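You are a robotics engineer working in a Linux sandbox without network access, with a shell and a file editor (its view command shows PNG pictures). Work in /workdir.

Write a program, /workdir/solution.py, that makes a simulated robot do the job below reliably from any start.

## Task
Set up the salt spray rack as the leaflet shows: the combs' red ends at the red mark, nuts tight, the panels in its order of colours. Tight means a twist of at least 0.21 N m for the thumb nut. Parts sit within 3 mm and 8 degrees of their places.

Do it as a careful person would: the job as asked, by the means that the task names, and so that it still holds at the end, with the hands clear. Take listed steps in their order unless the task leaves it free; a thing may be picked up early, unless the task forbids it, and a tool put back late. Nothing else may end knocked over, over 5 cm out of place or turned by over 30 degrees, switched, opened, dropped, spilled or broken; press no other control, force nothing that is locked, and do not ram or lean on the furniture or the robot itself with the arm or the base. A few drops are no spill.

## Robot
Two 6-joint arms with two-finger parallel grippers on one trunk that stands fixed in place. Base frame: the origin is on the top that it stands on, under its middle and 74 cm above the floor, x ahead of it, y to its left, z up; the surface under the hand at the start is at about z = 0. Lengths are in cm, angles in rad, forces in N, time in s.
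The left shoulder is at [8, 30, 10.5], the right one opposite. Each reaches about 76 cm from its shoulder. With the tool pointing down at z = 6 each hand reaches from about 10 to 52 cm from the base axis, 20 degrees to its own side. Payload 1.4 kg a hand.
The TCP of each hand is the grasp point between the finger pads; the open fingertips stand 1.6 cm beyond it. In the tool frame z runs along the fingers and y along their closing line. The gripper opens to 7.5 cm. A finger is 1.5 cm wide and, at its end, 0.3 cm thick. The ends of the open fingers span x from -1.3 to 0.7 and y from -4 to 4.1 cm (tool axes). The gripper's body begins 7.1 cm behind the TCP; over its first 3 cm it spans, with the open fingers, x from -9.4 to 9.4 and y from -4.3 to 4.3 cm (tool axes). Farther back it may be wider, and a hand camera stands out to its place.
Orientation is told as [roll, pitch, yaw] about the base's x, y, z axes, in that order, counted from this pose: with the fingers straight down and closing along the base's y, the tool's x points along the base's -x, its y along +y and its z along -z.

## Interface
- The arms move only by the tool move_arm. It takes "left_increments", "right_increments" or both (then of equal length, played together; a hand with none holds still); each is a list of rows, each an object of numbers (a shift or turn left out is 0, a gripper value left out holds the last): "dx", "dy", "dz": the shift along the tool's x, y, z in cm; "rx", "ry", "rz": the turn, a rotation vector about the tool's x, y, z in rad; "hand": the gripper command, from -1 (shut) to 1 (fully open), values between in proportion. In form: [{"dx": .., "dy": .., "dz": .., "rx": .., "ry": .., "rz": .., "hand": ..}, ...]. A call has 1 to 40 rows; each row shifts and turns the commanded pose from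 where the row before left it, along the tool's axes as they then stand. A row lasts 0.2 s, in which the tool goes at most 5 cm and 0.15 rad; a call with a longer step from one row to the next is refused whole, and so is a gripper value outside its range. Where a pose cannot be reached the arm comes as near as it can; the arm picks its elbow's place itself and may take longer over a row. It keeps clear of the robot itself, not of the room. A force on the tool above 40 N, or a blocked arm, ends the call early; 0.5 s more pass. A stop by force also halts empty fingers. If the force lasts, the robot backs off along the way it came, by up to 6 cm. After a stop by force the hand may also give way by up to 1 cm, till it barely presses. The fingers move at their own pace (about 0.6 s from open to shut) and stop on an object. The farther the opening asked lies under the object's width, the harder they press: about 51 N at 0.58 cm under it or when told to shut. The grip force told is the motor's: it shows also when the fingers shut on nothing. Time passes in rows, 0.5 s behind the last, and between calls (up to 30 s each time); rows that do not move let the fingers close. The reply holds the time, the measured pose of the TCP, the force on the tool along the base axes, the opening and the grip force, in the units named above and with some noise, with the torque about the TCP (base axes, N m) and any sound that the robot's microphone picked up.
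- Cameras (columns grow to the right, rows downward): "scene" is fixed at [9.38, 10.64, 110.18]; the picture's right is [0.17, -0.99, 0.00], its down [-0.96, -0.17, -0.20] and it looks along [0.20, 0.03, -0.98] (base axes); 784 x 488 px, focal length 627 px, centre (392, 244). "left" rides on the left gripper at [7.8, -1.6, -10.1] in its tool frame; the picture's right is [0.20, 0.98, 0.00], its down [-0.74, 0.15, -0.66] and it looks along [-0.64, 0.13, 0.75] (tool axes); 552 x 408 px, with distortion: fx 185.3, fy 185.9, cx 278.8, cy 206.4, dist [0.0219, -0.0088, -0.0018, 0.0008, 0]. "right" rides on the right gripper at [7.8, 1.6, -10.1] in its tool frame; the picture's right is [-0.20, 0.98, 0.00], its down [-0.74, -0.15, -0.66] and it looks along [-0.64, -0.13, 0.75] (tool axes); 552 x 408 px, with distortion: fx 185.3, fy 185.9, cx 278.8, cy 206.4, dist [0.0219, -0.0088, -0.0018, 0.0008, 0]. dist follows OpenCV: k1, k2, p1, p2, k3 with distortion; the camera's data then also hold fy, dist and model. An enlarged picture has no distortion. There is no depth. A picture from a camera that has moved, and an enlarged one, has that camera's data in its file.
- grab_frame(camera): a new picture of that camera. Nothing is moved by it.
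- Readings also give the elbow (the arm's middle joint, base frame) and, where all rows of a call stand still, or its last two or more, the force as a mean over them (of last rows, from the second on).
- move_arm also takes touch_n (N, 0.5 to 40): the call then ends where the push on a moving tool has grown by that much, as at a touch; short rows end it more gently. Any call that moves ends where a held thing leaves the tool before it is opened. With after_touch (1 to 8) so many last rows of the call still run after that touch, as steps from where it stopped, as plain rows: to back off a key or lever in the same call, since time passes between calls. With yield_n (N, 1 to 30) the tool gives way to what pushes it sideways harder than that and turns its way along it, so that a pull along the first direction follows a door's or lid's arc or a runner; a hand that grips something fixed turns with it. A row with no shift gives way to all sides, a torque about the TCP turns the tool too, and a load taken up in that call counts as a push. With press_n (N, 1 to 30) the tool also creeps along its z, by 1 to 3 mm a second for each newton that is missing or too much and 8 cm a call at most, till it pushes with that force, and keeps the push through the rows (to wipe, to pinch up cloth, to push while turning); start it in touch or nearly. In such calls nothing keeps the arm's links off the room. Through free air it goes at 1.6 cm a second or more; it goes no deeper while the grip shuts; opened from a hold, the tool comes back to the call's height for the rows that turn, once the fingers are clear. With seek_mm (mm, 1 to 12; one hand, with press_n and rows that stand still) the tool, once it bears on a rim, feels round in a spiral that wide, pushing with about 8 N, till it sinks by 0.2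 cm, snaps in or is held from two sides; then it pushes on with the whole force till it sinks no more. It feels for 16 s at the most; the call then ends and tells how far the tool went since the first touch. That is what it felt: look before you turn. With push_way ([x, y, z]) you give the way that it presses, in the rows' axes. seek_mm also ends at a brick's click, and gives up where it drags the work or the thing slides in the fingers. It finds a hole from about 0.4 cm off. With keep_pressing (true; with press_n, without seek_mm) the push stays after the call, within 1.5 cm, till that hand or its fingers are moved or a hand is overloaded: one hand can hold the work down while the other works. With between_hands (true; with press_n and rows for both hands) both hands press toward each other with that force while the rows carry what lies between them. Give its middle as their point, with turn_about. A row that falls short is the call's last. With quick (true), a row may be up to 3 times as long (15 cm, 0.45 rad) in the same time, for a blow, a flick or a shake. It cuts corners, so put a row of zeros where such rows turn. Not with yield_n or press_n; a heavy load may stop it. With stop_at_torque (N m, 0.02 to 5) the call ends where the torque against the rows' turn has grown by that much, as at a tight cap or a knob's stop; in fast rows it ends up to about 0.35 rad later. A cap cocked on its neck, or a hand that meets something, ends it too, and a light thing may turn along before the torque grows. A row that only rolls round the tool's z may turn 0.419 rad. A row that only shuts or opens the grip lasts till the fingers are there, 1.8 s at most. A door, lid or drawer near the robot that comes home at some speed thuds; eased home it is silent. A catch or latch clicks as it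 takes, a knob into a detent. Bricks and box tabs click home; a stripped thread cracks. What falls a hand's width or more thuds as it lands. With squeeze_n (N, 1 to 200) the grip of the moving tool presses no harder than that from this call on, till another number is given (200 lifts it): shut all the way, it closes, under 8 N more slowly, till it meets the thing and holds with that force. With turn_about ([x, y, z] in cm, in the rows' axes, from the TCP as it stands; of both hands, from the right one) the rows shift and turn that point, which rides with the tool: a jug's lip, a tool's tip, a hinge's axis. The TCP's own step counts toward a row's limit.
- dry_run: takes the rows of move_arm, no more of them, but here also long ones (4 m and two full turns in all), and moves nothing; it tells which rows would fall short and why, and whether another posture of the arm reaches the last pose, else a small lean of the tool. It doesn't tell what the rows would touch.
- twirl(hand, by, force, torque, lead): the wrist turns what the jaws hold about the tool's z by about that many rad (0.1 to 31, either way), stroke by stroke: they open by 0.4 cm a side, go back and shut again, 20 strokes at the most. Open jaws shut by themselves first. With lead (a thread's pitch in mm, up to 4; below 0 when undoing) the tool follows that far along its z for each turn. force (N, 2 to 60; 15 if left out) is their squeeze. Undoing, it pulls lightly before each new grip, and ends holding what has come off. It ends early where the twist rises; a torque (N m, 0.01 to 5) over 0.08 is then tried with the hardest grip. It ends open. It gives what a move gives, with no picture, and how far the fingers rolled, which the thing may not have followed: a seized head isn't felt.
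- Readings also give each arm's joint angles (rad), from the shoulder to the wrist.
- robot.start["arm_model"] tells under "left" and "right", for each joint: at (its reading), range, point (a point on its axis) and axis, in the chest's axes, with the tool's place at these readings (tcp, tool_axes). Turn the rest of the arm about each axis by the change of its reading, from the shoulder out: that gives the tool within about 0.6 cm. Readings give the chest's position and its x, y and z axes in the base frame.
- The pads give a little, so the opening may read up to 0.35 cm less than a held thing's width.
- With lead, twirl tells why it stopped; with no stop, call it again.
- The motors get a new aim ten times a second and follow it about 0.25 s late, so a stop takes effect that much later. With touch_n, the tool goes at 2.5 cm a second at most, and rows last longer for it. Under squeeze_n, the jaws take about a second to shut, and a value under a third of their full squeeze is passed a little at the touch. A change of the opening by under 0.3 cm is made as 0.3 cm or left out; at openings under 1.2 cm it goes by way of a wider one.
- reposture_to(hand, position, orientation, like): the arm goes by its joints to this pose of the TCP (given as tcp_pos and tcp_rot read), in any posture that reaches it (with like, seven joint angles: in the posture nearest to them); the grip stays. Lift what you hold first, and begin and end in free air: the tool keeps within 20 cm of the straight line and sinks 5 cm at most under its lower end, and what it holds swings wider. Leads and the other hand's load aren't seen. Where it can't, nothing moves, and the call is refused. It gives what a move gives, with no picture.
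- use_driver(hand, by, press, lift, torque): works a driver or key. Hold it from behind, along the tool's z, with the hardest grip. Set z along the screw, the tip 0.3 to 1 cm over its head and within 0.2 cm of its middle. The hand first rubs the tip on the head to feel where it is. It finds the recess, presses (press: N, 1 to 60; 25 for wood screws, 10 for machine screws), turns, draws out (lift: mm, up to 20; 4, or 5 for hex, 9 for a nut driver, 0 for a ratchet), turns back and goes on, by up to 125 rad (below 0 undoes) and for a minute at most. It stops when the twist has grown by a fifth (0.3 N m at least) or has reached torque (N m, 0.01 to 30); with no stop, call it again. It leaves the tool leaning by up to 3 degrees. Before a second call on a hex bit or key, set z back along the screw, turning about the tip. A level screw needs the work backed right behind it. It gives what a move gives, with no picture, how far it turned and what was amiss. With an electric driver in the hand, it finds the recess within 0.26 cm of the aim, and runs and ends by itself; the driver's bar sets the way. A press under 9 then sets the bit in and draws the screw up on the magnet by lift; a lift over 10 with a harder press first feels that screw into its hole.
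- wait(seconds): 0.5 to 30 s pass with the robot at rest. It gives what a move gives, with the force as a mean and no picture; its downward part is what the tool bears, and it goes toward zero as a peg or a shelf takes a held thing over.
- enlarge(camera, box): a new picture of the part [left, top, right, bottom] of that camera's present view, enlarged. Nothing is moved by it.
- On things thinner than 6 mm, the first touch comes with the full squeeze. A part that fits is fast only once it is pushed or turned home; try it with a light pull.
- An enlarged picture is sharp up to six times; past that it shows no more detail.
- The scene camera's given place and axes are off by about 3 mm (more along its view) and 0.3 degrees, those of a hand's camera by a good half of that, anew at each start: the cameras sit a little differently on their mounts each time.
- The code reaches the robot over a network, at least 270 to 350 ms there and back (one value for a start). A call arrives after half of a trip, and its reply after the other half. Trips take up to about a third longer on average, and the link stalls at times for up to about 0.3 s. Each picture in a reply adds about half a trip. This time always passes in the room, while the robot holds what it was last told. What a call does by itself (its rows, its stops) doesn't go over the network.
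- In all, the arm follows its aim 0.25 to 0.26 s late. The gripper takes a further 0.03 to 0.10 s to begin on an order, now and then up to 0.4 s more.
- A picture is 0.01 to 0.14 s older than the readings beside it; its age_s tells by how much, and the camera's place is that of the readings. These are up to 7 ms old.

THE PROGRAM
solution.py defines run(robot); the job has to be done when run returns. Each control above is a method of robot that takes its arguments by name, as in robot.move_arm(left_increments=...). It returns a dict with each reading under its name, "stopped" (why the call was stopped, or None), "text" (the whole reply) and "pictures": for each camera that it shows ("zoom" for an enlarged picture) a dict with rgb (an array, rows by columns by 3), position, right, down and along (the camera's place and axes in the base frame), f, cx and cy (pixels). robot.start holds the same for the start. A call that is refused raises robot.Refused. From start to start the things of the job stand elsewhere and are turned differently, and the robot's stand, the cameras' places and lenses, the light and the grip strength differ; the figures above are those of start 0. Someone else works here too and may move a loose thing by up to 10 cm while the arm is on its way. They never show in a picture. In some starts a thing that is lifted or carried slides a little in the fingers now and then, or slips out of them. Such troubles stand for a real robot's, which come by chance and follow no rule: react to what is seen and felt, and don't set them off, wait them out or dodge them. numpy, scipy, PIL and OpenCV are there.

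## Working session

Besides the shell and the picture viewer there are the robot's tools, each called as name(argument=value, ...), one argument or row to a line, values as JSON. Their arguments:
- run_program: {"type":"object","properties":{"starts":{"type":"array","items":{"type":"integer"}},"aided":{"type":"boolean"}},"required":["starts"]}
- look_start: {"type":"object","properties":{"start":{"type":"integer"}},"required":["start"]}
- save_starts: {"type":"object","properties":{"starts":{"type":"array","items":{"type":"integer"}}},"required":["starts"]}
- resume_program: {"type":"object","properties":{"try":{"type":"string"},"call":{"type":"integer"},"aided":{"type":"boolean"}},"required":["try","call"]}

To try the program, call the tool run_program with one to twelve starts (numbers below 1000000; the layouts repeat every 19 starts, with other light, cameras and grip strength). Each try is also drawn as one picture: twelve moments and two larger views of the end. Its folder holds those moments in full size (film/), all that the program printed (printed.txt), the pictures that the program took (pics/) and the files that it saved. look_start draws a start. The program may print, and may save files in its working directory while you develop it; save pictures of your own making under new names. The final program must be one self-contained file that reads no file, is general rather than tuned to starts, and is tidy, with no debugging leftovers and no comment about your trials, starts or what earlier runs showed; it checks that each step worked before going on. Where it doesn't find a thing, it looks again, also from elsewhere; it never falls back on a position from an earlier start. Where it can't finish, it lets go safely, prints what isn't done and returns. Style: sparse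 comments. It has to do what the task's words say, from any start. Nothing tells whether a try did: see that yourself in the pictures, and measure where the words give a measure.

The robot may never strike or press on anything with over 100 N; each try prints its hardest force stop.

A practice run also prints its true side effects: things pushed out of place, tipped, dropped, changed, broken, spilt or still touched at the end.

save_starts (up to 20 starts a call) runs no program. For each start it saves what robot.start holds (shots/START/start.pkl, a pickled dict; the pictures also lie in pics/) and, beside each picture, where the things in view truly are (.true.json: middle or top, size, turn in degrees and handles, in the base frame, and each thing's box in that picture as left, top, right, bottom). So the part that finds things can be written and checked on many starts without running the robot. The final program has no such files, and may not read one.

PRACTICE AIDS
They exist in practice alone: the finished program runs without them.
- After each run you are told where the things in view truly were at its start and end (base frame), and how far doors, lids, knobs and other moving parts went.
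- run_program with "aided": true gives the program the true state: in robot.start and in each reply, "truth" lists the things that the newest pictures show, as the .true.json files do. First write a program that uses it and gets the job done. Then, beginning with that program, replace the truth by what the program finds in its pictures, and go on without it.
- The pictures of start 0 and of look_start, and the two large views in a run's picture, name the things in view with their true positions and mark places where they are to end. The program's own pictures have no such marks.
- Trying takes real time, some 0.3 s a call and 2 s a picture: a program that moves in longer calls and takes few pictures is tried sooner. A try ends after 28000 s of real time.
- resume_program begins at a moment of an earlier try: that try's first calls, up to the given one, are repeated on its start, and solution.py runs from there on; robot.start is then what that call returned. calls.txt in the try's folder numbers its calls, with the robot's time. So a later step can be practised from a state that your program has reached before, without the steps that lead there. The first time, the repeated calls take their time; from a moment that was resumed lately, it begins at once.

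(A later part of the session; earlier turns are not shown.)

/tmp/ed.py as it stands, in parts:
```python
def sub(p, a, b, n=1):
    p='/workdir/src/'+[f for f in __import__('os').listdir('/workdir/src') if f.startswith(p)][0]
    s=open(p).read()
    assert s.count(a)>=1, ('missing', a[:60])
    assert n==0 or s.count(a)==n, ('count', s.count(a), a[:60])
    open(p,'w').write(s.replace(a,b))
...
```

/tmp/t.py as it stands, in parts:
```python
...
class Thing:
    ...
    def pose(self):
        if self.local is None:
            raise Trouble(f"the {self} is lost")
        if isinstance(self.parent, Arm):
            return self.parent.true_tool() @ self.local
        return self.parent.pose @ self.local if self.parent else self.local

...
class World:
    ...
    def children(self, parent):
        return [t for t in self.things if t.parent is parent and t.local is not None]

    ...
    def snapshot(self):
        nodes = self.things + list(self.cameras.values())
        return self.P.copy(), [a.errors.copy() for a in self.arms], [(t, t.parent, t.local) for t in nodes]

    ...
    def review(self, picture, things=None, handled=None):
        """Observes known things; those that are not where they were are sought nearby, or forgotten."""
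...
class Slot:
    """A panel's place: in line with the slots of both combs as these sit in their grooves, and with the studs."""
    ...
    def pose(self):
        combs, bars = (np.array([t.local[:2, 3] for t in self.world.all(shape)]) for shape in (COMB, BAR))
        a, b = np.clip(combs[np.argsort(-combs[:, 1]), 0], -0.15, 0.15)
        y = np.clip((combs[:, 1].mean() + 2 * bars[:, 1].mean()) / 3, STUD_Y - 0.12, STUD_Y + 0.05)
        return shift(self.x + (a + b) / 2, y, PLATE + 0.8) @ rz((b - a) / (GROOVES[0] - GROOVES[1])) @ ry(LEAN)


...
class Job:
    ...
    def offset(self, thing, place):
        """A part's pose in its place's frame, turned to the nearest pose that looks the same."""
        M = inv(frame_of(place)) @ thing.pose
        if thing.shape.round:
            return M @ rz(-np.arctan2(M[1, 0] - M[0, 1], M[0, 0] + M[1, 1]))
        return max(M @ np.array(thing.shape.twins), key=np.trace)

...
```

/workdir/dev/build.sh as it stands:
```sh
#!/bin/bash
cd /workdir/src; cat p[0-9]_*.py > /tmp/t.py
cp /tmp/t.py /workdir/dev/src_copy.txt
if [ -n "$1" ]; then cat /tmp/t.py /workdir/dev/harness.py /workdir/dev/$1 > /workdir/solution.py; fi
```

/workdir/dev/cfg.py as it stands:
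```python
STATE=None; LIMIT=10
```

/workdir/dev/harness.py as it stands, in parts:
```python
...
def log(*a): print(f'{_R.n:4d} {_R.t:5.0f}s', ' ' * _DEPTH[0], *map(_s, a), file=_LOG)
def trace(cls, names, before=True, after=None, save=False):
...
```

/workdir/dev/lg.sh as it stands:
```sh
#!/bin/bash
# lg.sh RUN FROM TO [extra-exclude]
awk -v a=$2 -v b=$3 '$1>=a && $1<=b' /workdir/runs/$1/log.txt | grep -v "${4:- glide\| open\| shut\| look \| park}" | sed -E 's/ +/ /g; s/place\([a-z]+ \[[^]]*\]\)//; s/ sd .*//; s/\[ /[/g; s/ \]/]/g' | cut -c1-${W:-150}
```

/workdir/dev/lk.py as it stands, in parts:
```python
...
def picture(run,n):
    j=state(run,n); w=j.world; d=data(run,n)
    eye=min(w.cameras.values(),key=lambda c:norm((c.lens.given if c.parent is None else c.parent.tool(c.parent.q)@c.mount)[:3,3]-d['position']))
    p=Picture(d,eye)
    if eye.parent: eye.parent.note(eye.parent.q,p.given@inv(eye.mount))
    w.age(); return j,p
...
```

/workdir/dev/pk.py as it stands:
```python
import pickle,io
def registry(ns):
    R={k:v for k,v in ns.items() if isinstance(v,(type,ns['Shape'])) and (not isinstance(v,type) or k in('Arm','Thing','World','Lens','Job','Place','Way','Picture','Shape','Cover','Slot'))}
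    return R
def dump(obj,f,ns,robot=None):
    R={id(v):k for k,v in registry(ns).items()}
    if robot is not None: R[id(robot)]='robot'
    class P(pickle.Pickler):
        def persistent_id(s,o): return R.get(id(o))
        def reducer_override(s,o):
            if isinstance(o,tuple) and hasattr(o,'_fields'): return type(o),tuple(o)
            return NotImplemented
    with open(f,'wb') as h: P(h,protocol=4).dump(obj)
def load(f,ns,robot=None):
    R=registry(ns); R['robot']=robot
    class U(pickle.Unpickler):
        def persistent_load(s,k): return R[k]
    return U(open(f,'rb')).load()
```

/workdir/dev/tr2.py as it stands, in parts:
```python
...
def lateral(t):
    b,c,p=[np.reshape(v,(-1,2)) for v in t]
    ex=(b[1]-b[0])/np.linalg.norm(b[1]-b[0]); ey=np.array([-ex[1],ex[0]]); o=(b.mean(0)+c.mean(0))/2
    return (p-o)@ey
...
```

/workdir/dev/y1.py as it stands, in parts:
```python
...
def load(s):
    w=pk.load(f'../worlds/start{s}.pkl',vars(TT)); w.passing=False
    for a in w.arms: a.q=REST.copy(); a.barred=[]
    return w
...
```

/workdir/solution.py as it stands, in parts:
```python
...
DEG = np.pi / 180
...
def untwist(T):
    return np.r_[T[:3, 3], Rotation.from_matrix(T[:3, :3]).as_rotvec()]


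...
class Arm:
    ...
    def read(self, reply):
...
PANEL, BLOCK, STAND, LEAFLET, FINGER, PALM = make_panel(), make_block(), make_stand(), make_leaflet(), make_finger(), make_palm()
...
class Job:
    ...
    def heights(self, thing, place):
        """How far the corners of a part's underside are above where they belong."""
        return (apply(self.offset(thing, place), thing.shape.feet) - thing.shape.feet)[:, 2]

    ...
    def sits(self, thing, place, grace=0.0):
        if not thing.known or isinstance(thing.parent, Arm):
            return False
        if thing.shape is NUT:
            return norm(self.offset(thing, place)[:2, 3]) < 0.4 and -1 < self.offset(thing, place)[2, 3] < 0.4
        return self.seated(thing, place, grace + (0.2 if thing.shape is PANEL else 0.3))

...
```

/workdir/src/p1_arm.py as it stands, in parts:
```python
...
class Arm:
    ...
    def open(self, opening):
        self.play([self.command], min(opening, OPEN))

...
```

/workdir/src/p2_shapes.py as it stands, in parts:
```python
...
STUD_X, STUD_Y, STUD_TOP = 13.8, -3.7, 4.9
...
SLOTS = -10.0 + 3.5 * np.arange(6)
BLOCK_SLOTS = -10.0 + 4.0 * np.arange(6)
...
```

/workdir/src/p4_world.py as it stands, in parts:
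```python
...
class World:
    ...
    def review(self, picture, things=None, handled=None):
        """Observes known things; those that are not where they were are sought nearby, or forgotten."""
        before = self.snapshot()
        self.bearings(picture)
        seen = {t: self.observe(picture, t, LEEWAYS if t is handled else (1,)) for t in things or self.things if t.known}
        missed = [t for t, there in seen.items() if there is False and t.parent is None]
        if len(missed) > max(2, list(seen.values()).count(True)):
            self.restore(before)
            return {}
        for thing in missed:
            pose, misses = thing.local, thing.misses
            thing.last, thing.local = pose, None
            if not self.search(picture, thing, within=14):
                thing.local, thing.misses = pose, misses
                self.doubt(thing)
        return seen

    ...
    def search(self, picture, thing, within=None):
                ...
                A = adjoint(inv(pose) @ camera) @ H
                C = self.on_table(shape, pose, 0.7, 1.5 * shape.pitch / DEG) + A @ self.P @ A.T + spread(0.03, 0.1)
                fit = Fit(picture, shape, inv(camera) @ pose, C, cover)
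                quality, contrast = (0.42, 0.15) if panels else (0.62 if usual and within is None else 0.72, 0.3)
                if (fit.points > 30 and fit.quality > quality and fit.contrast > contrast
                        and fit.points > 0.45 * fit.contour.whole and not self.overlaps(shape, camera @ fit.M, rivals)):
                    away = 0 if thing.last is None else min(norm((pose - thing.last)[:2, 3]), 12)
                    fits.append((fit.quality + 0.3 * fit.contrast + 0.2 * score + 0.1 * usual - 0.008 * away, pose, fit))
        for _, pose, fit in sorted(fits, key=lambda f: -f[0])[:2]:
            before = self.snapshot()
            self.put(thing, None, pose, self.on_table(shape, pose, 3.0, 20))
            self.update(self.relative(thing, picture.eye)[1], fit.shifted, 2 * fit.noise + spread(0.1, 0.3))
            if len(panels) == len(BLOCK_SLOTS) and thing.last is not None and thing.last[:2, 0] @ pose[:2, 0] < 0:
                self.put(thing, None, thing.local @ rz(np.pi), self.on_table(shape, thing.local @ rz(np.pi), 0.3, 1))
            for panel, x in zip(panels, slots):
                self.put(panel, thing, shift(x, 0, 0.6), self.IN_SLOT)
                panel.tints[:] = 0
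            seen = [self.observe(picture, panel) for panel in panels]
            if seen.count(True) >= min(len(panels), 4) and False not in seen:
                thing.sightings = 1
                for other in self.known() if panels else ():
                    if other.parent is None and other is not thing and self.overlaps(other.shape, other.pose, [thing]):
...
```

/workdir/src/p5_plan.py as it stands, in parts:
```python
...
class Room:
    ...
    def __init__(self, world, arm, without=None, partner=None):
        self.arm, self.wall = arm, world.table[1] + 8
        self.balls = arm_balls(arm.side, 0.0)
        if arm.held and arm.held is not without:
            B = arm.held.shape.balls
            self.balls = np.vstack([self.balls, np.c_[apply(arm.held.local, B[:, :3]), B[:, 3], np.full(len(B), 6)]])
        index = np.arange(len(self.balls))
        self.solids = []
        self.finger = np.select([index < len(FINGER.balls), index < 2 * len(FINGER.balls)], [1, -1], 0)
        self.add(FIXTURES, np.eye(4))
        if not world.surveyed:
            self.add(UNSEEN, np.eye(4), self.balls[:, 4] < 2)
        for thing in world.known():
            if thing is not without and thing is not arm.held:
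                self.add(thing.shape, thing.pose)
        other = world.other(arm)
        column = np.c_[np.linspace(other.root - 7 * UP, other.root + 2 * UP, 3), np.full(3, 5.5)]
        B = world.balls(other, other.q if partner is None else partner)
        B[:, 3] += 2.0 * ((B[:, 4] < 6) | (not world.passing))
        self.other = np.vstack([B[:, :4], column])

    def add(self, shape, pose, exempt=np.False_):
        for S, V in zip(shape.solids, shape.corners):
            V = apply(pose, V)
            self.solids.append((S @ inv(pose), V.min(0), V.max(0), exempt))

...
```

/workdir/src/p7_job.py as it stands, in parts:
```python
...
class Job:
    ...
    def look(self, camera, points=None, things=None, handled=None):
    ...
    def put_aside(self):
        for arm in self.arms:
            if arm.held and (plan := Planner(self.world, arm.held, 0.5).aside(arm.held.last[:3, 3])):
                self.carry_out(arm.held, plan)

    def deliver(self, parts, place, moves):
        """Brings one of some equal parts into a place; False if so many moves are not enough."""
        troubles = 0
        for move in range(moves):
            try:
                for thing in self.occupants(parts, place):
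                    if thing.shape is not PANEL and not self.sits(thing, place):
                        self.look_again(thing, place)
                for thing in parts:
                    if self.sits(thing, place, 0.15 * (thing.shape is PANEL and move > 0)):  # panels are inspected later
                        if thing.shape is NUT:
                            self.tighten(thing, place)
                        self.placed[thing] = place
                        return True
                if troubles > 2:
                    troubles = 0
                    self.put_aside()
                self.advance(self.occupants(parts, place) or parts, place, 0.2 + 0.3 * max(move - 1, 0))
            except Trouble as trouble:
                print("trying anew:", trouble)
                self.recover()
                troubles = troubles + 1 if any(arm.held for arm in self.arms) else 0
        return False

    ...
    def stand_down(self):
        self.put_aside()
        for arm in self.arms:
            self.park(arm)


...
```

View /workdir/view/s.png

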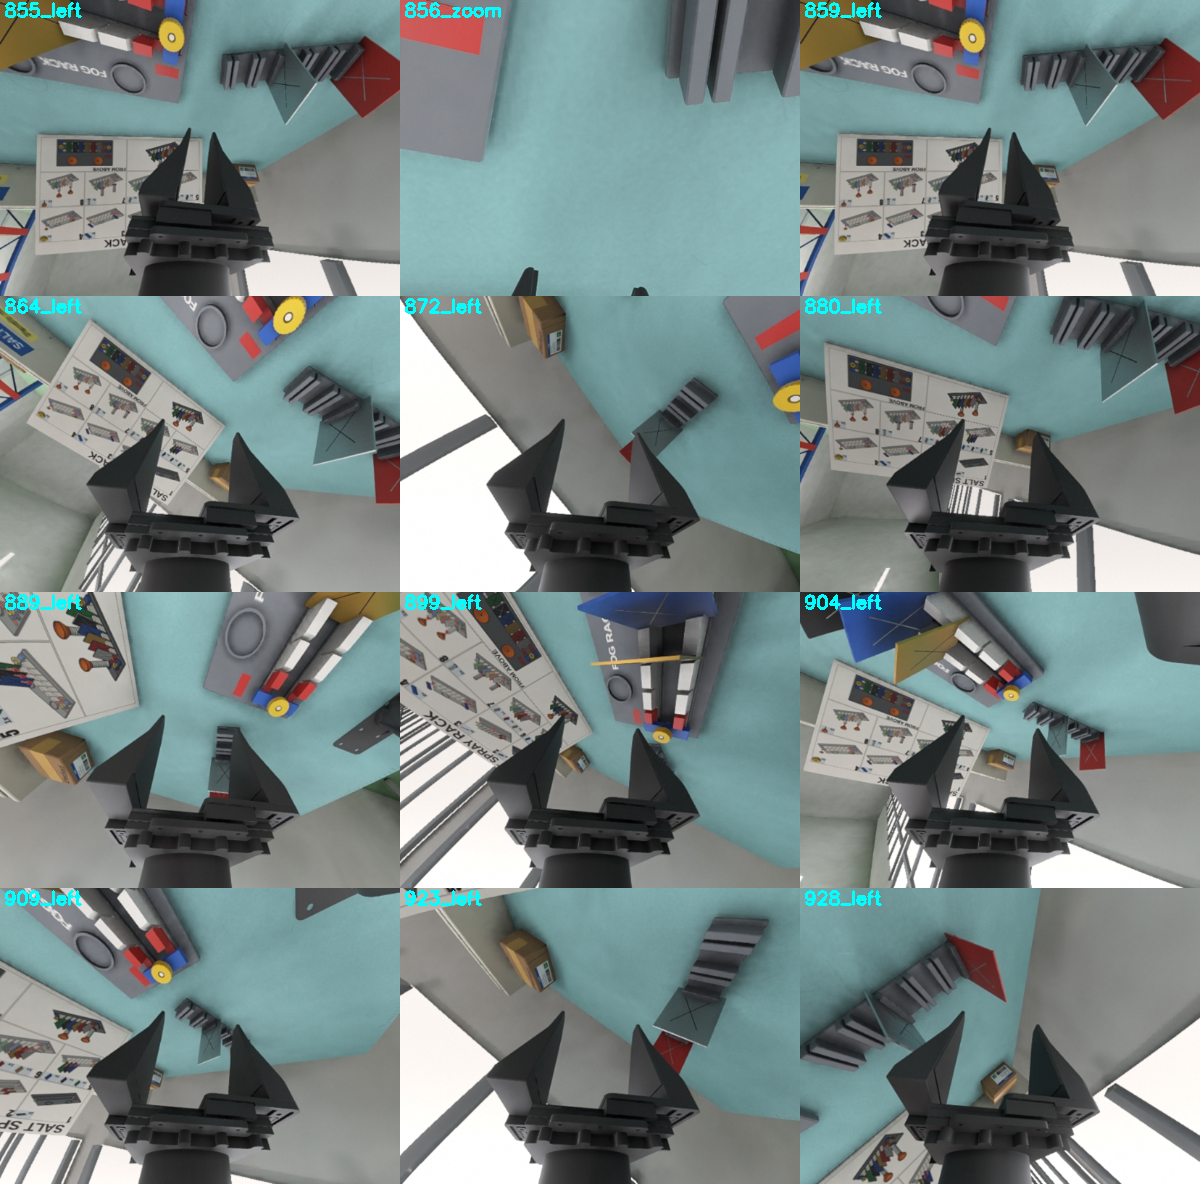

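```bash
cd /workdir/runs/049_start61; python - <<'EOF'
import cv2,numpy as np,glob,json
N=['811_left','827_left','885_scene','916_right']
c=[]
for n in N:
    i=cv2.resize(cv2.imread(f'pics/{n}.png'),(552,408)); cv2.putText(i,n,(4,16),0,0.6,(255,255,0),2); c.append(i)
    d=json.load(open(f'pics/{n}.json')); print(n,np.round(d['position'],1),np.round(d['along'],2))
cv2.imwrite('/workdir/view/s.png',np.vstack([np.hstack(c[k:k+2]) for k in range(0,4,2)]))
EOF
```

```text
811_left [19.4 39.2 24.2] [ 0.74  0.44 -0.51]
827_left [16.4 15.1 23.4] [ 0.86  0.3  -0.42]
885_scene [ -8.6  18.4 146.5] [ 0.27 -0.01 -0.96]
916_right [-1.5 13.2 27.6] [ 0.57  0.15 -0.81]
```

View /workdir/view/s.png

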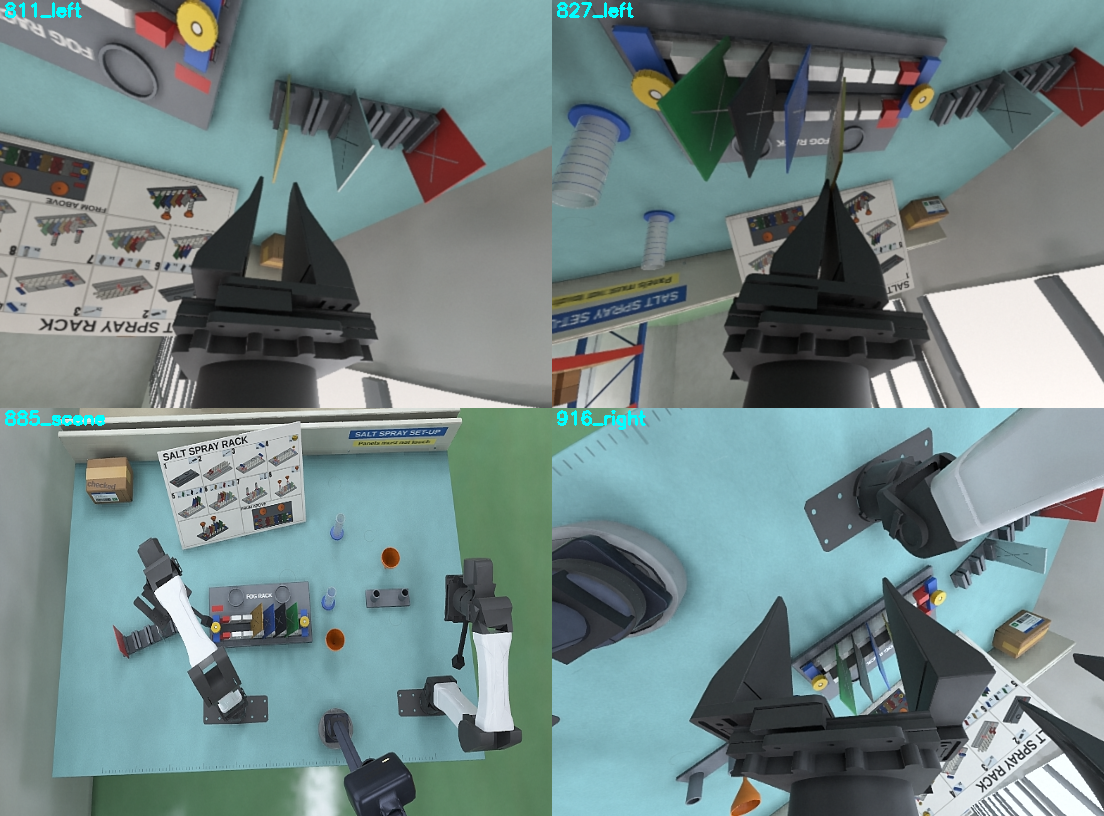

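```bash
cd /workdir/dev; export OMP_NUM_THREADS=1 OPENBLAS_NUM_THREADS=1; cat e11.py; cat > y24.py <<'EOF'
from lk import *
from tr2 import T as TR, lateral
import re
rows=[]
for s in TR:
    if s==49: continue
    run=f'047_start{s}'
    looks=sorted(int(f.split('look')[-1][:-4]) for f in glob.glob(f'../runs/{run}/st/look*.pkl'))
    j,p=picture(run,looks[-1]); w=j.world
    def est(): return np.array([j.offset(q,j.placed.get(q) or Slot(w,x))[1,3] for q,x in zip(j.order,SLOTS)])
    before=est(); w.review(p,[w.base,*w.children(w.base)]); after=est(); tr=lateral(TR[s])
    sy=Slot(w,0).pose[1,3]-STUD_Y
    print(s,'slot y %.2f'%sy,'true',tr.round(2),'est-true',(after-tr).round(2),'d',(after-before).round(2))
    rows.append((tr,before,after,np.full(6,sy)))
R=np.array(rows)
print('true',R[:,0].mean(),R[:,0].std())
for k,n in ((1,'before'),(2,'after')): d=R[:,k]-R[:,0]; print(n,'bias',d.mean().round(3),'sd',d.std().round(3),'within-run sd',(d-d.mean(1,keepdims=True)).std().round(3))
d=R[:,2]+R[:,3]-R[:,0]; print('base frame',d.mean(),d.std())
EOF
python y24.py
```

```text
STATE = None; LIMIT = 8
try: exec(open('/workdir/dev/cfg.py').read())
except FileNotFoundError: pass
def run(robot):
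    job = begin(robot, STATE)
    n = [0]; rec = Job.recover
    def recover(self):
        n[0] += 1
        if n[0] > LIMIT: raise SystemExit
        rec(self)
    Job.recover = recover
    try:
        try: job.work()
        except Trouble as e: print('giving up', e, _R.n)
        job.persist(job.stand_down)
    except SystemExit: print('exit', _R.n)
    print('missing', list(map(str, job.missing())), _R.n)
    save(f'st/job{_R.n}.pkl')
40 slot y -0.03 true [-0.1  -0.03 -0.05  0.13  0.1  -0.12] est-true [ 0.03 -0.1   0.05 -0.02 -0.03  0.08] d [ 0.    0.07  0.   -0.   -0.03 -0.02]
42 slot y 0.03 true [ 0.   -0.07  0.15  0.07 -0.   -0.08] est-true [ 0.03  0.02  0.03 -0.03 -0.01  0.  ] d [ 0.    0.02  0.   -0.01  0.01 -0.04]
43 slot y -0.03 true [ 0.14 -0.01 -0.06 -0.11 -0.06 -0.01] est-true [-0.04 -0.02  0.07  0.03  0.03  0.04] d [-0.02 -0.01  0.03 -0.13  0.    0.  ]
45 slot y -0.04 true [ 0.16 -0.02  0.19  0.2   0.12  0.13] est-true [ 0.    0.01 -0.05 -0.07 -0.02 -0.04] d [-0.01 -0.   -0.01  0.03  0.01 -0.02]
47 slot y 0.00 true [0.04 0.1  0.05 0.1  0.16 0.21] est-true [-0.03 -0.01  0.04 -0.01  0.01 -0.08] d [-0.   -0.   -0.01 -0.04 -0.01 -0.01]
52 slot y -0.08 true [-0.05 -0.02 -0.1   0.02  0.05 -0.03] est-true [ 0.04 -0.01  0.09  0.03  0.04 -0.06] d [-0.04  0.01 -0.01 -0.02  0.01  0.01]
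53 slot y 0.03 true [ 0.05 -0.11  0.03 -0.13  0.01 -0.15] est-true [-0.07 -0.06 -0.07 -0.02 -0.04 -0.01] d [ 0.02 -0.01 -0.01 -0.06 -0.06 -0.05]
54 slot y 0.02 true [-0.14 -0.1  -0.05 -0.11 -0.07 -0.12] est-true [-0.05 -0.07 -0.06 -0.02  0.01  0.02] d [-0.01  0.04 -0.   -0.02  0.02  0.  ]
60 slot y -0.03 true [ 0.07  0.03 -0.11 -0.05 -0.1  -0.03] est-true [-0.06 -0.02  0.01  0.07  0.05  0.04] d [ 0.06 -0.02 -0.   -0.    0.01  0.04]
63 slot y 0.00 true [ 0.04 -0.04  0.08  0.    0.03  0.05] est-true [-0.06 -0.02 -0.07 -0.04 -0.01 -0.05] d [ 0.03 -0.04  0.01  0.03  0.02 -0.02]
true 0.004788407459088514 0.0948021599222729
before bias -0.005 sd 0.057 within-run sd 0.051
after bias -0.01 sd 0.044 within-run sd 0.037
base frame -0.021511756914706144 0.046104954739071134
```

```bash
cd /workdir; grep -n "SIDE_BIAS" src_047/p7_job.py | head -3; grep -n "^LEAN\|^SLOTS\|^STUD\|^GROOVES\|^PLATE\|^SEATS\|LEAN" src/p2_shapes.py | head; python - <<'EOF'
import json,glob
f=sorted(glob.glob('/workdir/shots/0/**/*.true.json',recursive=True)+glob.glob('/workdir/start0/**/*.true.json',recursive=True)); print(f)
d=json.load(open([x for x in f if 'scene' in x][0]))
print(type(d), list(d)[:5] if isinstance(d,dict) else len(d))
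L=d if isinstance(d,list) else [v for v in d.values() if isinstance(v,list)][0]
for t in L[:3]: print(t)
print([t.get('name') for t in L])
EOF
ls pics start0/pics worlds | head -30
```

```text
6:PLATE = 1.4
7:GROOVES = (-1.5, -5.9)
8:STUD_X, STUD_Y, STUD_TOP = 13.8, -3.7, 4.9
10:LEAN = 20 * DEG
11:SLOTS = -10.0 + 3.5 * np.arange(6)
105:        mouth, throat = x + 2.4 * np.tan(LEAN), x + 2.0 * np.tan(LEAN)
283:SEATS = {COMB: shift(0, GROOVES, PLATE), BAR: shift([-STUD_X, STUD_X], STUD_Y, PLATE + 1.5),
['/workdir/shots/0/pics/000_left.true.json', '/workdir/shots/0/pics/000_right.true.json', '/workdir/shots/0/pics/000_scene.true.json']
<class 'dict'> ['time_s', 'things']
{'name': 'rack base', 'centre': [27.7, 18.2, 2.5], 'size': [32.4, 17.0, 4.9], 'yaw': -94.0, 'tilt': 0, 'foot_top_z': [0.0, 4.9], 'box': [292, 197, 473, 331]}
{'name': 'slotted comb', 'centre': [46.6, 37.8, 1.6], 'size': [30.0, 1.2, 3.2], 'yaw': -103.0, 'tilt': 0, 'foot_top_z': [0.0, 3.2], 'box': [212, 113, 363, 179]}
{'name': 'clamp bar', 'centre': [34.9, -20.7, 0.5], 'size': [2.0, 7.2, 1.0], 'yaw': 171.0, 'tilt': 0, 'foot_top_z': [0.0, 1.0], 'box': [575, 247, 619, 271]}
['rack base', 'slotted comb', 'clamp bar', 'slotted comb', 'clamp bar', 'silver test panel', 'red test panel', 'gold test panel', 'blue test panel', 'black test panel', 'green test panel', 'fog cylinder', 'fog funnel', 'fog cylinder', 'fog funnel', 'thumb nut']
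pics:

start0/pics:
000_left.json
000_left.png
000_right.json
000_right.png
000_scene.json
000_scene.png

worlds:
start0.pkl
start1.pkl
start10.pkl
start11.pkl
start12.pkl
start13.pkl
start14.pkl
start15.pkl
start16.pkl
start17.pkl
start18.pkl
start2.pkl
start3.pkl
start4.pkl
start5.pkl
start6.pkl
start7.pkl
start8.pkl
start9.pkl
```

View /workdir/runs/049_start66/film.png

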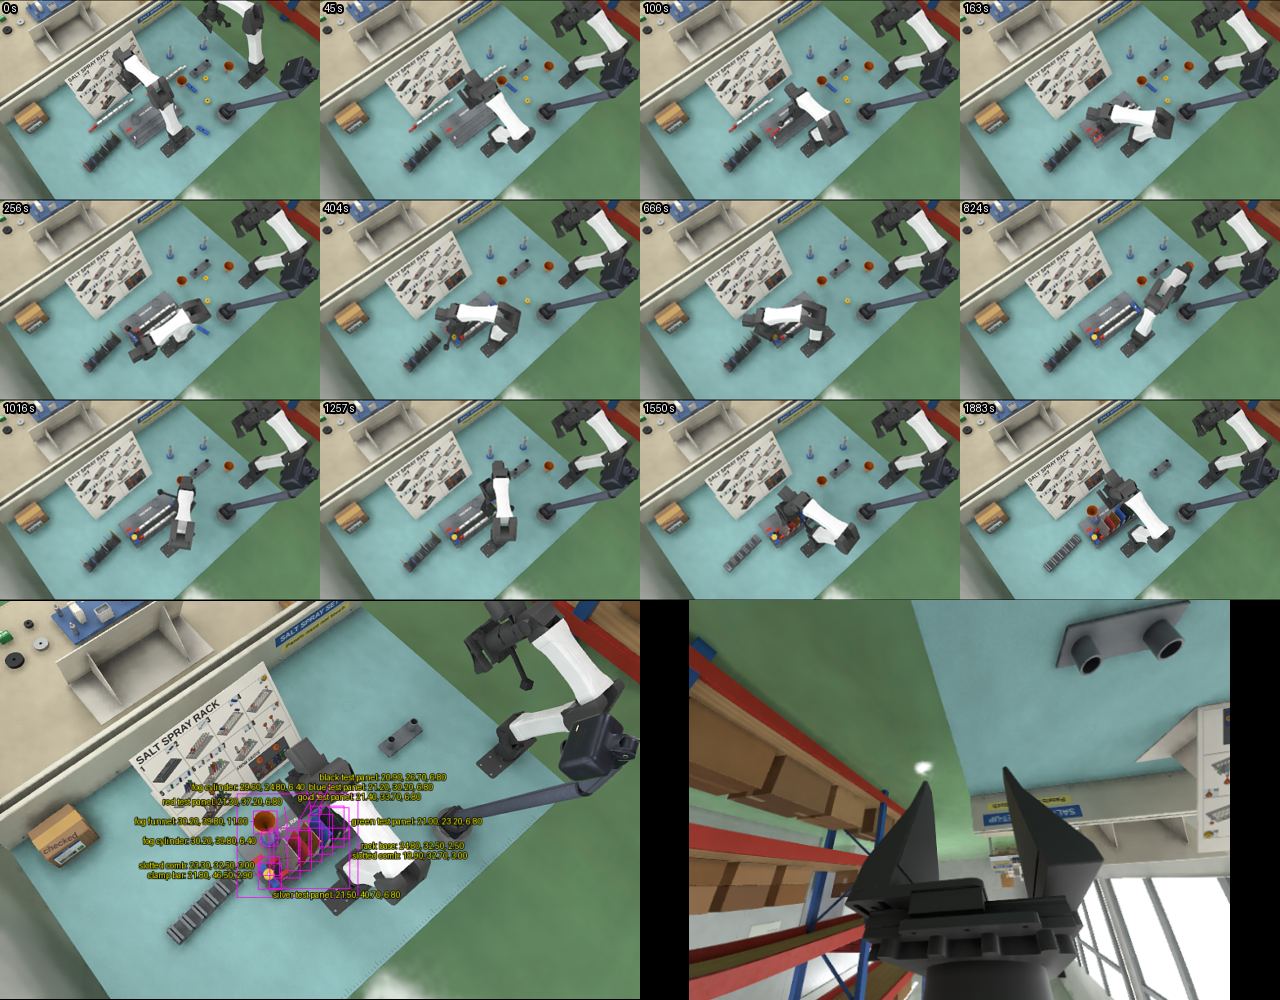

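```bash
cd /workdir; sed -n '/def line_up/,/def insert/p' src_047/p7_job.py; sed -n '/    def inspect/,/def missing/p' src_047/p7_job.py; cd runs; for s in 40 42 43 45 47 52 53 54 60 63; do echo -n "$s: "; grep -c "does not sit" 047_start$s/printed.txt; done | tr '\n' ' '; cd ../dev; W=150 ./lg.sh 048_start16 830 875 ' open\| look \| park\|travel\|find_again\|check_hold' | head -40
```

```text
    def line_up(self, arm, panel, slot, goal):
        """Slides a panel along its slot, just off the bottom, and lets it down so that it lands in the middle."""
        def lowered(depth):
            return arm.q + arm.lowering(arm.q, panel.local[None, :3, 3], depth)

        self.watch(arm, panel, slot)
        level = max(self.offset(panel, slot)[2, 3] + 0.1, 0.35)
        if level > 1.8:
            return False
        for attempt in range(5):
            _, side, height = self.offset(panel, slot)[:3, 3]
            landing = (inv(frame_of(slot)) @ arm.true_tool(lowered(height)) @ panel.local)[1, 3] + HELD_BIAS
            if abs(landing) < 0.07 + 0.02 * attempt:
                break
            aim = shift(*frame_of(slot)[:3, 1] * (side - landing)) @ goal(level)
            arm.settle(arm.reach(aim)[0], panel.local, np.array([0.2, 0.05, 0.15, DEG, 2 * DEG, 2 * DEG]), 5)
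            self.watch(arm, panel, slot)
        while (height := self.offset(panel, slot)[2, 3]) > -0.05:
            arm.follow([lowered(min(height + 0.2, 0.45))], learn=False)
            if self.offset(panel, slot)[2, 3] > height - 0.2:
                break
        return True

    def insert(self, thing, place, twin):
    def inspect(self):
        """Looks at the rack from here and there, and strikes off the parts that do not sit well."""
        self.look_round([self.base], 10)
        for x in (-6, 6):
            self.look_at(apply(self.base.pose, np.array([[x, -1, 5]]))[0], 12)
        self.overview()
        for thing, place in list(self.placed.items()):
            if thing.shape in (PANEL, FUNNEL) and not self.sits(thing, place, 0.02):
                print(f"the {thing} does not sit well")
                del self.placed[thing]

    def missing(self):
40: 1 42: 0 43: 0 45: 0 47: 0 52: 2 53: 2 54: 2 60: 2 63: 2  830 1277s = watch True [-0.06 -0.12 -0.01] [0.02 2.83 -0.2]
 830 1277s BEFORE green panel17 [-0.07 -0.2 -0.02]
 830 1277s plan green panel17 [0.06 way(0.0 left f17 t0 o2.2) [[0. 0. 0.]]]
 830 1277s shift_over green panel17 way(0.0 left f17 t0 o2.2) 
 830 1277s grasp green panel17 way(0.0 left f17 t0 o2.2)
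 837 1288s glide left [24.99 8.52 12.5] [-34. -2. 20. -32. -19. 34.]
 840 1290s glide left [24.93 7.99 11.11] [-35. -1. 22. -35. -19. 35.]
 841 1292s settle 0.58
 842 1293s shut 200 -> 0.14
 842 1293s line_up left green panel17  . -0.20
 843 1293s = watch True [-0.06 -0.23 0.01] [0.08 2.49 -0.37]
 848 1301s settle 1.30
 849 1301s = watch True [-0.02 -0.12 0.4] [-0.11 1.21 -0.14]
 851 1304s leave left green panel17 
 852 1305s let_go left green panel17
 855 1309s glide left [24.79 9.23 14.39] [-34. -2. 15. -25. -18. 33.]
 856 1309s = watch True [-0.06 -0.06 0.] [-0. 2.79 -0.15]
 856 1309s inspect*
 856 1309s look_at [20.72 -8.73 5.05] 12
 863 1318s look_at [21.58 3.24 5.07] 12
 875 1340s AFTER silver panel16 [-0.07 -0.18 0.01]
 875 1340s AFTER blue panel18 [-0.05 -0.07 0.01]
 875 1340s AFTER black panel15 [-0.04 -0.1 0.]
 875 1340s AFTER green panel17 [-0.06 -0.05 -0.03]
```

```bash
cd /workdir/dev; grep -n "HELD_BIAS =" ../src_047/*.py; cat > /tmp/f.py <<'EOF'
from ed import *
sub('p4','''        missed = [t for t, there in seen.items() if there is False and t.parent is None]
''','''        missed = [t for t, there in seen.items() if there is False and t.parent is None
                  and {seen.get(part) for part in self.children(t)} - {None} != {True}]
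''')
sub('p4','''        for _, pose, fit in sorted(fits, key=lambda f: -f[0])[:2]:
            before = self.snapshot()
''','''        for _, pose, fit in sorted(fits, key=lambda f: -f[0])[:2]:
            before, turned = self.snapshot(), bool(panels) and thing.last is not None and thing.last[:2, 0] @ pose[:2, 0] < 0
            if turned and len(panels) < len(BLOCK_SLOTS):
                continue
''')
sub('p4','''            if len(panels) == len(BLOCK_SLOTS) and thing.last is not None and thing.last[:2, 0] @ pose[:2, 0] < 0:
''','''            if turned:
''')
sub('p5','''        other = world.other(arm)
        column''','''        for lost in (world.base, world.block):
            if not lost.known and lost.last is not None:
                self.add(lost.shape, lost.last)
                for part in world.children(lost):
                    self.add(part.shape, lost.last @ part.local)
        other = world.other(arm)
        column''')
sub('p7','''        troubles = 0
        for move in range(moves):
''','''        troubles = []
        for move in range(moves):
''')
sub('p7','''                if troubles > 2:
                    troubles = 0
                    self.put_aside()
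''','''                if troubles[-3:] in ([True] * 3, [False] * 3):
                    troubles = []
                    self.stand_down()
                    self.look(self.world.cameras["scene"])
''')
sub('p7','''                troubles = troubles + 1 if any(arm.held for arm in self.arms) else 0
''','''                troubles.append(any(arm.held for arm in self.arms))
''')
EOF
python /tmp/f.py; sed -n '/    def put_aside/,/    def recover/p' ../src/p7_job.py; sed -n '/def candidates/,/^class Tipping/p' ../src/p3_vision.py; sed -n 108,160p ../src/p5_plan.py
```

```text
../src_047/p7_job.py:10:HELD_BIAS = 0.04  # a panel in the hand is seen this much too near the rack's front
    def put_aside(self):
        for arm in self.arms:
            if arm.held and (plan := Planner(self.world, arm.held, 0.5).aside(arm.held.last[:3, 3])):
                self.carry_out(arm.held, plan)

    def deliver(self, parts, place, moves):
        """Brings one of some equal parts into a place; False if so many moves are not enough."""
        troubles = []
        for move in range(moves):
            try:
                for thing in self.occupants(parts, place):
                    if thing.shape is not PANEL and not self.sits(thing, place):
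                        self.look_again(thing, place)
                for thing in parts:
                    if self.sits(thing, place, 0.15 * (thing.shape is PANEL and move > 0)):  # panels are inspected later
                        if thing.shape is NUT:
                            self.tighten(thing, place)
                        self.placed[thing] = place
                        return True
                if troubles[-3:] in ([True] * 3, [False] * 3):
                    troubles = []
                    self.stand_down()
                    self.look(self.world.cameras["scene"])
                self.advance(self.occupants(parts, place) or parts, place, 0.2 + 0.3 * max(move - 1, 0))
            except Trouble as trouble:
                print("trying anew:", trouble)
                self.recover()
                troubles.append(any(arm.held for arm in self.arms))
        return False

    def recover(self):
def candidates(picture, camera, shape, rest, cover, allowed):
    """Likely poses of a shape that rests on the table, best first."""
    anchor = apply(rest, shape.anchor[None])[0]
    rows, cols = np.nonzero(picture.maps[shape.colour, ::2, ::2] > 0.5)
    rays = np.c_[(np.c_[cols, rows] * 2 + 0.5 - picture.centre) / picture.focal, np.ones(len(rows))]
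    fall = rays @ camera[2, :3]
    rays = (rays * ((anchor[2] - camera[2, 3]) / np.minimum(fall, -1e-6))[:, None])[fall < -0.1]
    seeds = apply(camera, rays)
    keep = allowed(seeds)
    cell = 0.5 if shape.colour in (RED, ORANGE, YELLOW, BLUE) else 1.0
    _, first = np.unique(np.rint(seeds[keep, :2] / cell), axis=0, return_index=True)
    seeds, rays = seeds[keep][first], rays[keep][first]
    seeds = RNG.permutation(seeds[~cover.hides(rays)])[:700] if len(seeds) else seeds
    if not len(seeds):
        return []
    upright = shape.round and abs(rest[2, 2]) > 0.99
    yaws = np.zeros(1) if upright else np.arange(0, 2 * np.pi, shape.pitch)
    turned = rz(yaws) @ shift(-anchor[0], -anchor[1]) @ rest
    spots = apply(turned, shape.spots[:, :3]) @ camera[:3, :3]
    origins = apply(inv(camera), seeds * [1, 1, 0])
    colour, weight = shape.spots[:, 3].astype(int), shape.spots[:, 4]
    score = np.zeros((len(seeds), len(yaws)))
    for i, origin in enumerate(origins):
        U = picture.pixels(spots + origin)
        score[i] = np.where(picture.shows(U, 0), picture.sample(picture.maps, colour, U), 0.3) @ weight
    found = []
    while len(found) < 5 and score.max() > 0.4:
        i, j = np.unravel_index(score.argmax(), score.shape)
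        found.append((score[i, j], shift(*seeds[i, :2]) @ turned[j]))
        score[np.ix_(norm(seeds - seeds[i], axis=1) < 2.5, np.cos(yaws - yaws[j]) > 0.9)] = 0
    return found


class Tipping:
        ends = np.array([start, goal])
        tight, tips = self.clearance(ends), self.arm.true_tool(ends)

        def spare(Q):
            away = norm(self.arm.true_tool(Q)[:, None, :3, 3] - tips[:, :3, 3], axis=2)
            wanted = np.minimum((np.minimum(tight, 0.8 * tight) - 0.05 + slope * away).min(1), 1 + 6 * slope)
            return np.where(self.arm.bars(Q), -1, self.clearance(Q, 2.5) - wanted)

        backs = self.arm.reach(tips[:, None] @ shift(z=-np.array([2.0, 5, 9])))
        for count, slope in ((60, 0.2), (200, 0.2), (120, 0.1), (200, 0.06), (500, 0.04)):
            t = np.clip(RNG.uniform(-0.4, 1.4, (count, 1)), 0, 1)
            lift = RNG.uniform(0, 1, (count, 1)) ** 2 * [0, -0.55, -0.35, 0, 0, 0]
            noise = RNG.normal(size=(count, 6)) * RNG.choice([0.03, 0.1, 0.3], (count, 1))
            drawn = start + t * (goal - start) + lift + noise
            end = RNG.integers(2, size=count)
            raised, room = self.arm.reach(shift(*(RNG.normal(size=(3, count)) * 2 + RNG.uniform(2, 14, count) * UP[:, None]))
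                                          @ tips[end] @ ry(RNG.normal(size=count) * 0.3))
            nodes = np.clip(np.vstack([drawn, raised[room > 0], backs[0][backs[1] > 0], REST]), LOW, HIGH)
            nodes = np.vstack([ends, nodes[spare(nodes) > 0]])
            X = self.points(self.arm.true_frames(nodes))
            lowness = ramp((X[..., 2] - self.balls[:, 3]).min(1), 13, 4)
            length = norm((nodes[:, None] - nodes) * LEVERS, axis=2)
            cost = length * (1 + lowness + lowness[:, None]) + 4
            checked = np.zeros(cost.shape, bool)
            for _ in range(count * 2):
                total, before = dijkstra(cost, indices=0, return_predecessors=True)
                if total[1] > 1e5:
                    break
                chain = [1]
                while chain[0] != 0:
                    chain.insert(0, before[chain[0]])
                for i, j in zip(chain, chain[1:]):
                    if not checked[i, j]:
                        checked[i, j] = checked[j, i] = True
                        if spare(np.linspace(nodes[i], nodes[j], int(length[i, j] / 1.2) + 3)[1:-1]).min() < 0:
                            cost[i, j] = cost[j, i] = 1e6
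                            break
                else:
                    return nodes[chain]
        raise Trouble(f"no clear way for the {self.arm.name} arm")

    def paced(self, corners):
        """Rows along a route, shorter where there is little room."""
        rows = []
        for a, b in zip(corners, corners[1:]):
            length = norm((b - a) * LEVERS)
            s = np.linspace(0, length, int(length / 0.7) + 3)
            Q = np.linspace(a, b, len(s))
            pace = np.minimum(0.5 + self.clearance(Q), 1.5 + 0.6 * np.minimum(s, length - s))
            time = np.r_[0, np.cumsum(np.diff(s) / np.maximum(pace[1:], 0.6))]
            marks = np.linspace(0, time[-1], int(time[-1]) + 2)[1:]
            rows += list(a + np.interp(marks, time, s / max(length, 1e-9))[:, None] * (b - a))
        return rows
```

```bash
cd /workdir/dev; cat >> harness.py <<'EOF'
def _ov(n, j, a, r):
    for t, place in j.placed.items():
        if t.shape is PANEL and t.known:
            d = untwist(j.offset(t, place)); log('INSPECT', t, d[:3], d[3:] / DEG, 'h %.2f' % j.heights(t, place).max(), 'ok' if j.sits(t, place, 0.02) else 'BAD')
trace(Job, 'overview', False, _ov)
EOF
echo "STATE=None; LIMIT=14" > cfg.py; ./build.sh e11.py; cd /workdir; python -c "import ast;ast.parse(open('solution.py').read())"; df -h /workdir | tail -1; du -sh runs
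```

```text
/dev/vda        252G   12G   70G  15% /
11G	runs
```

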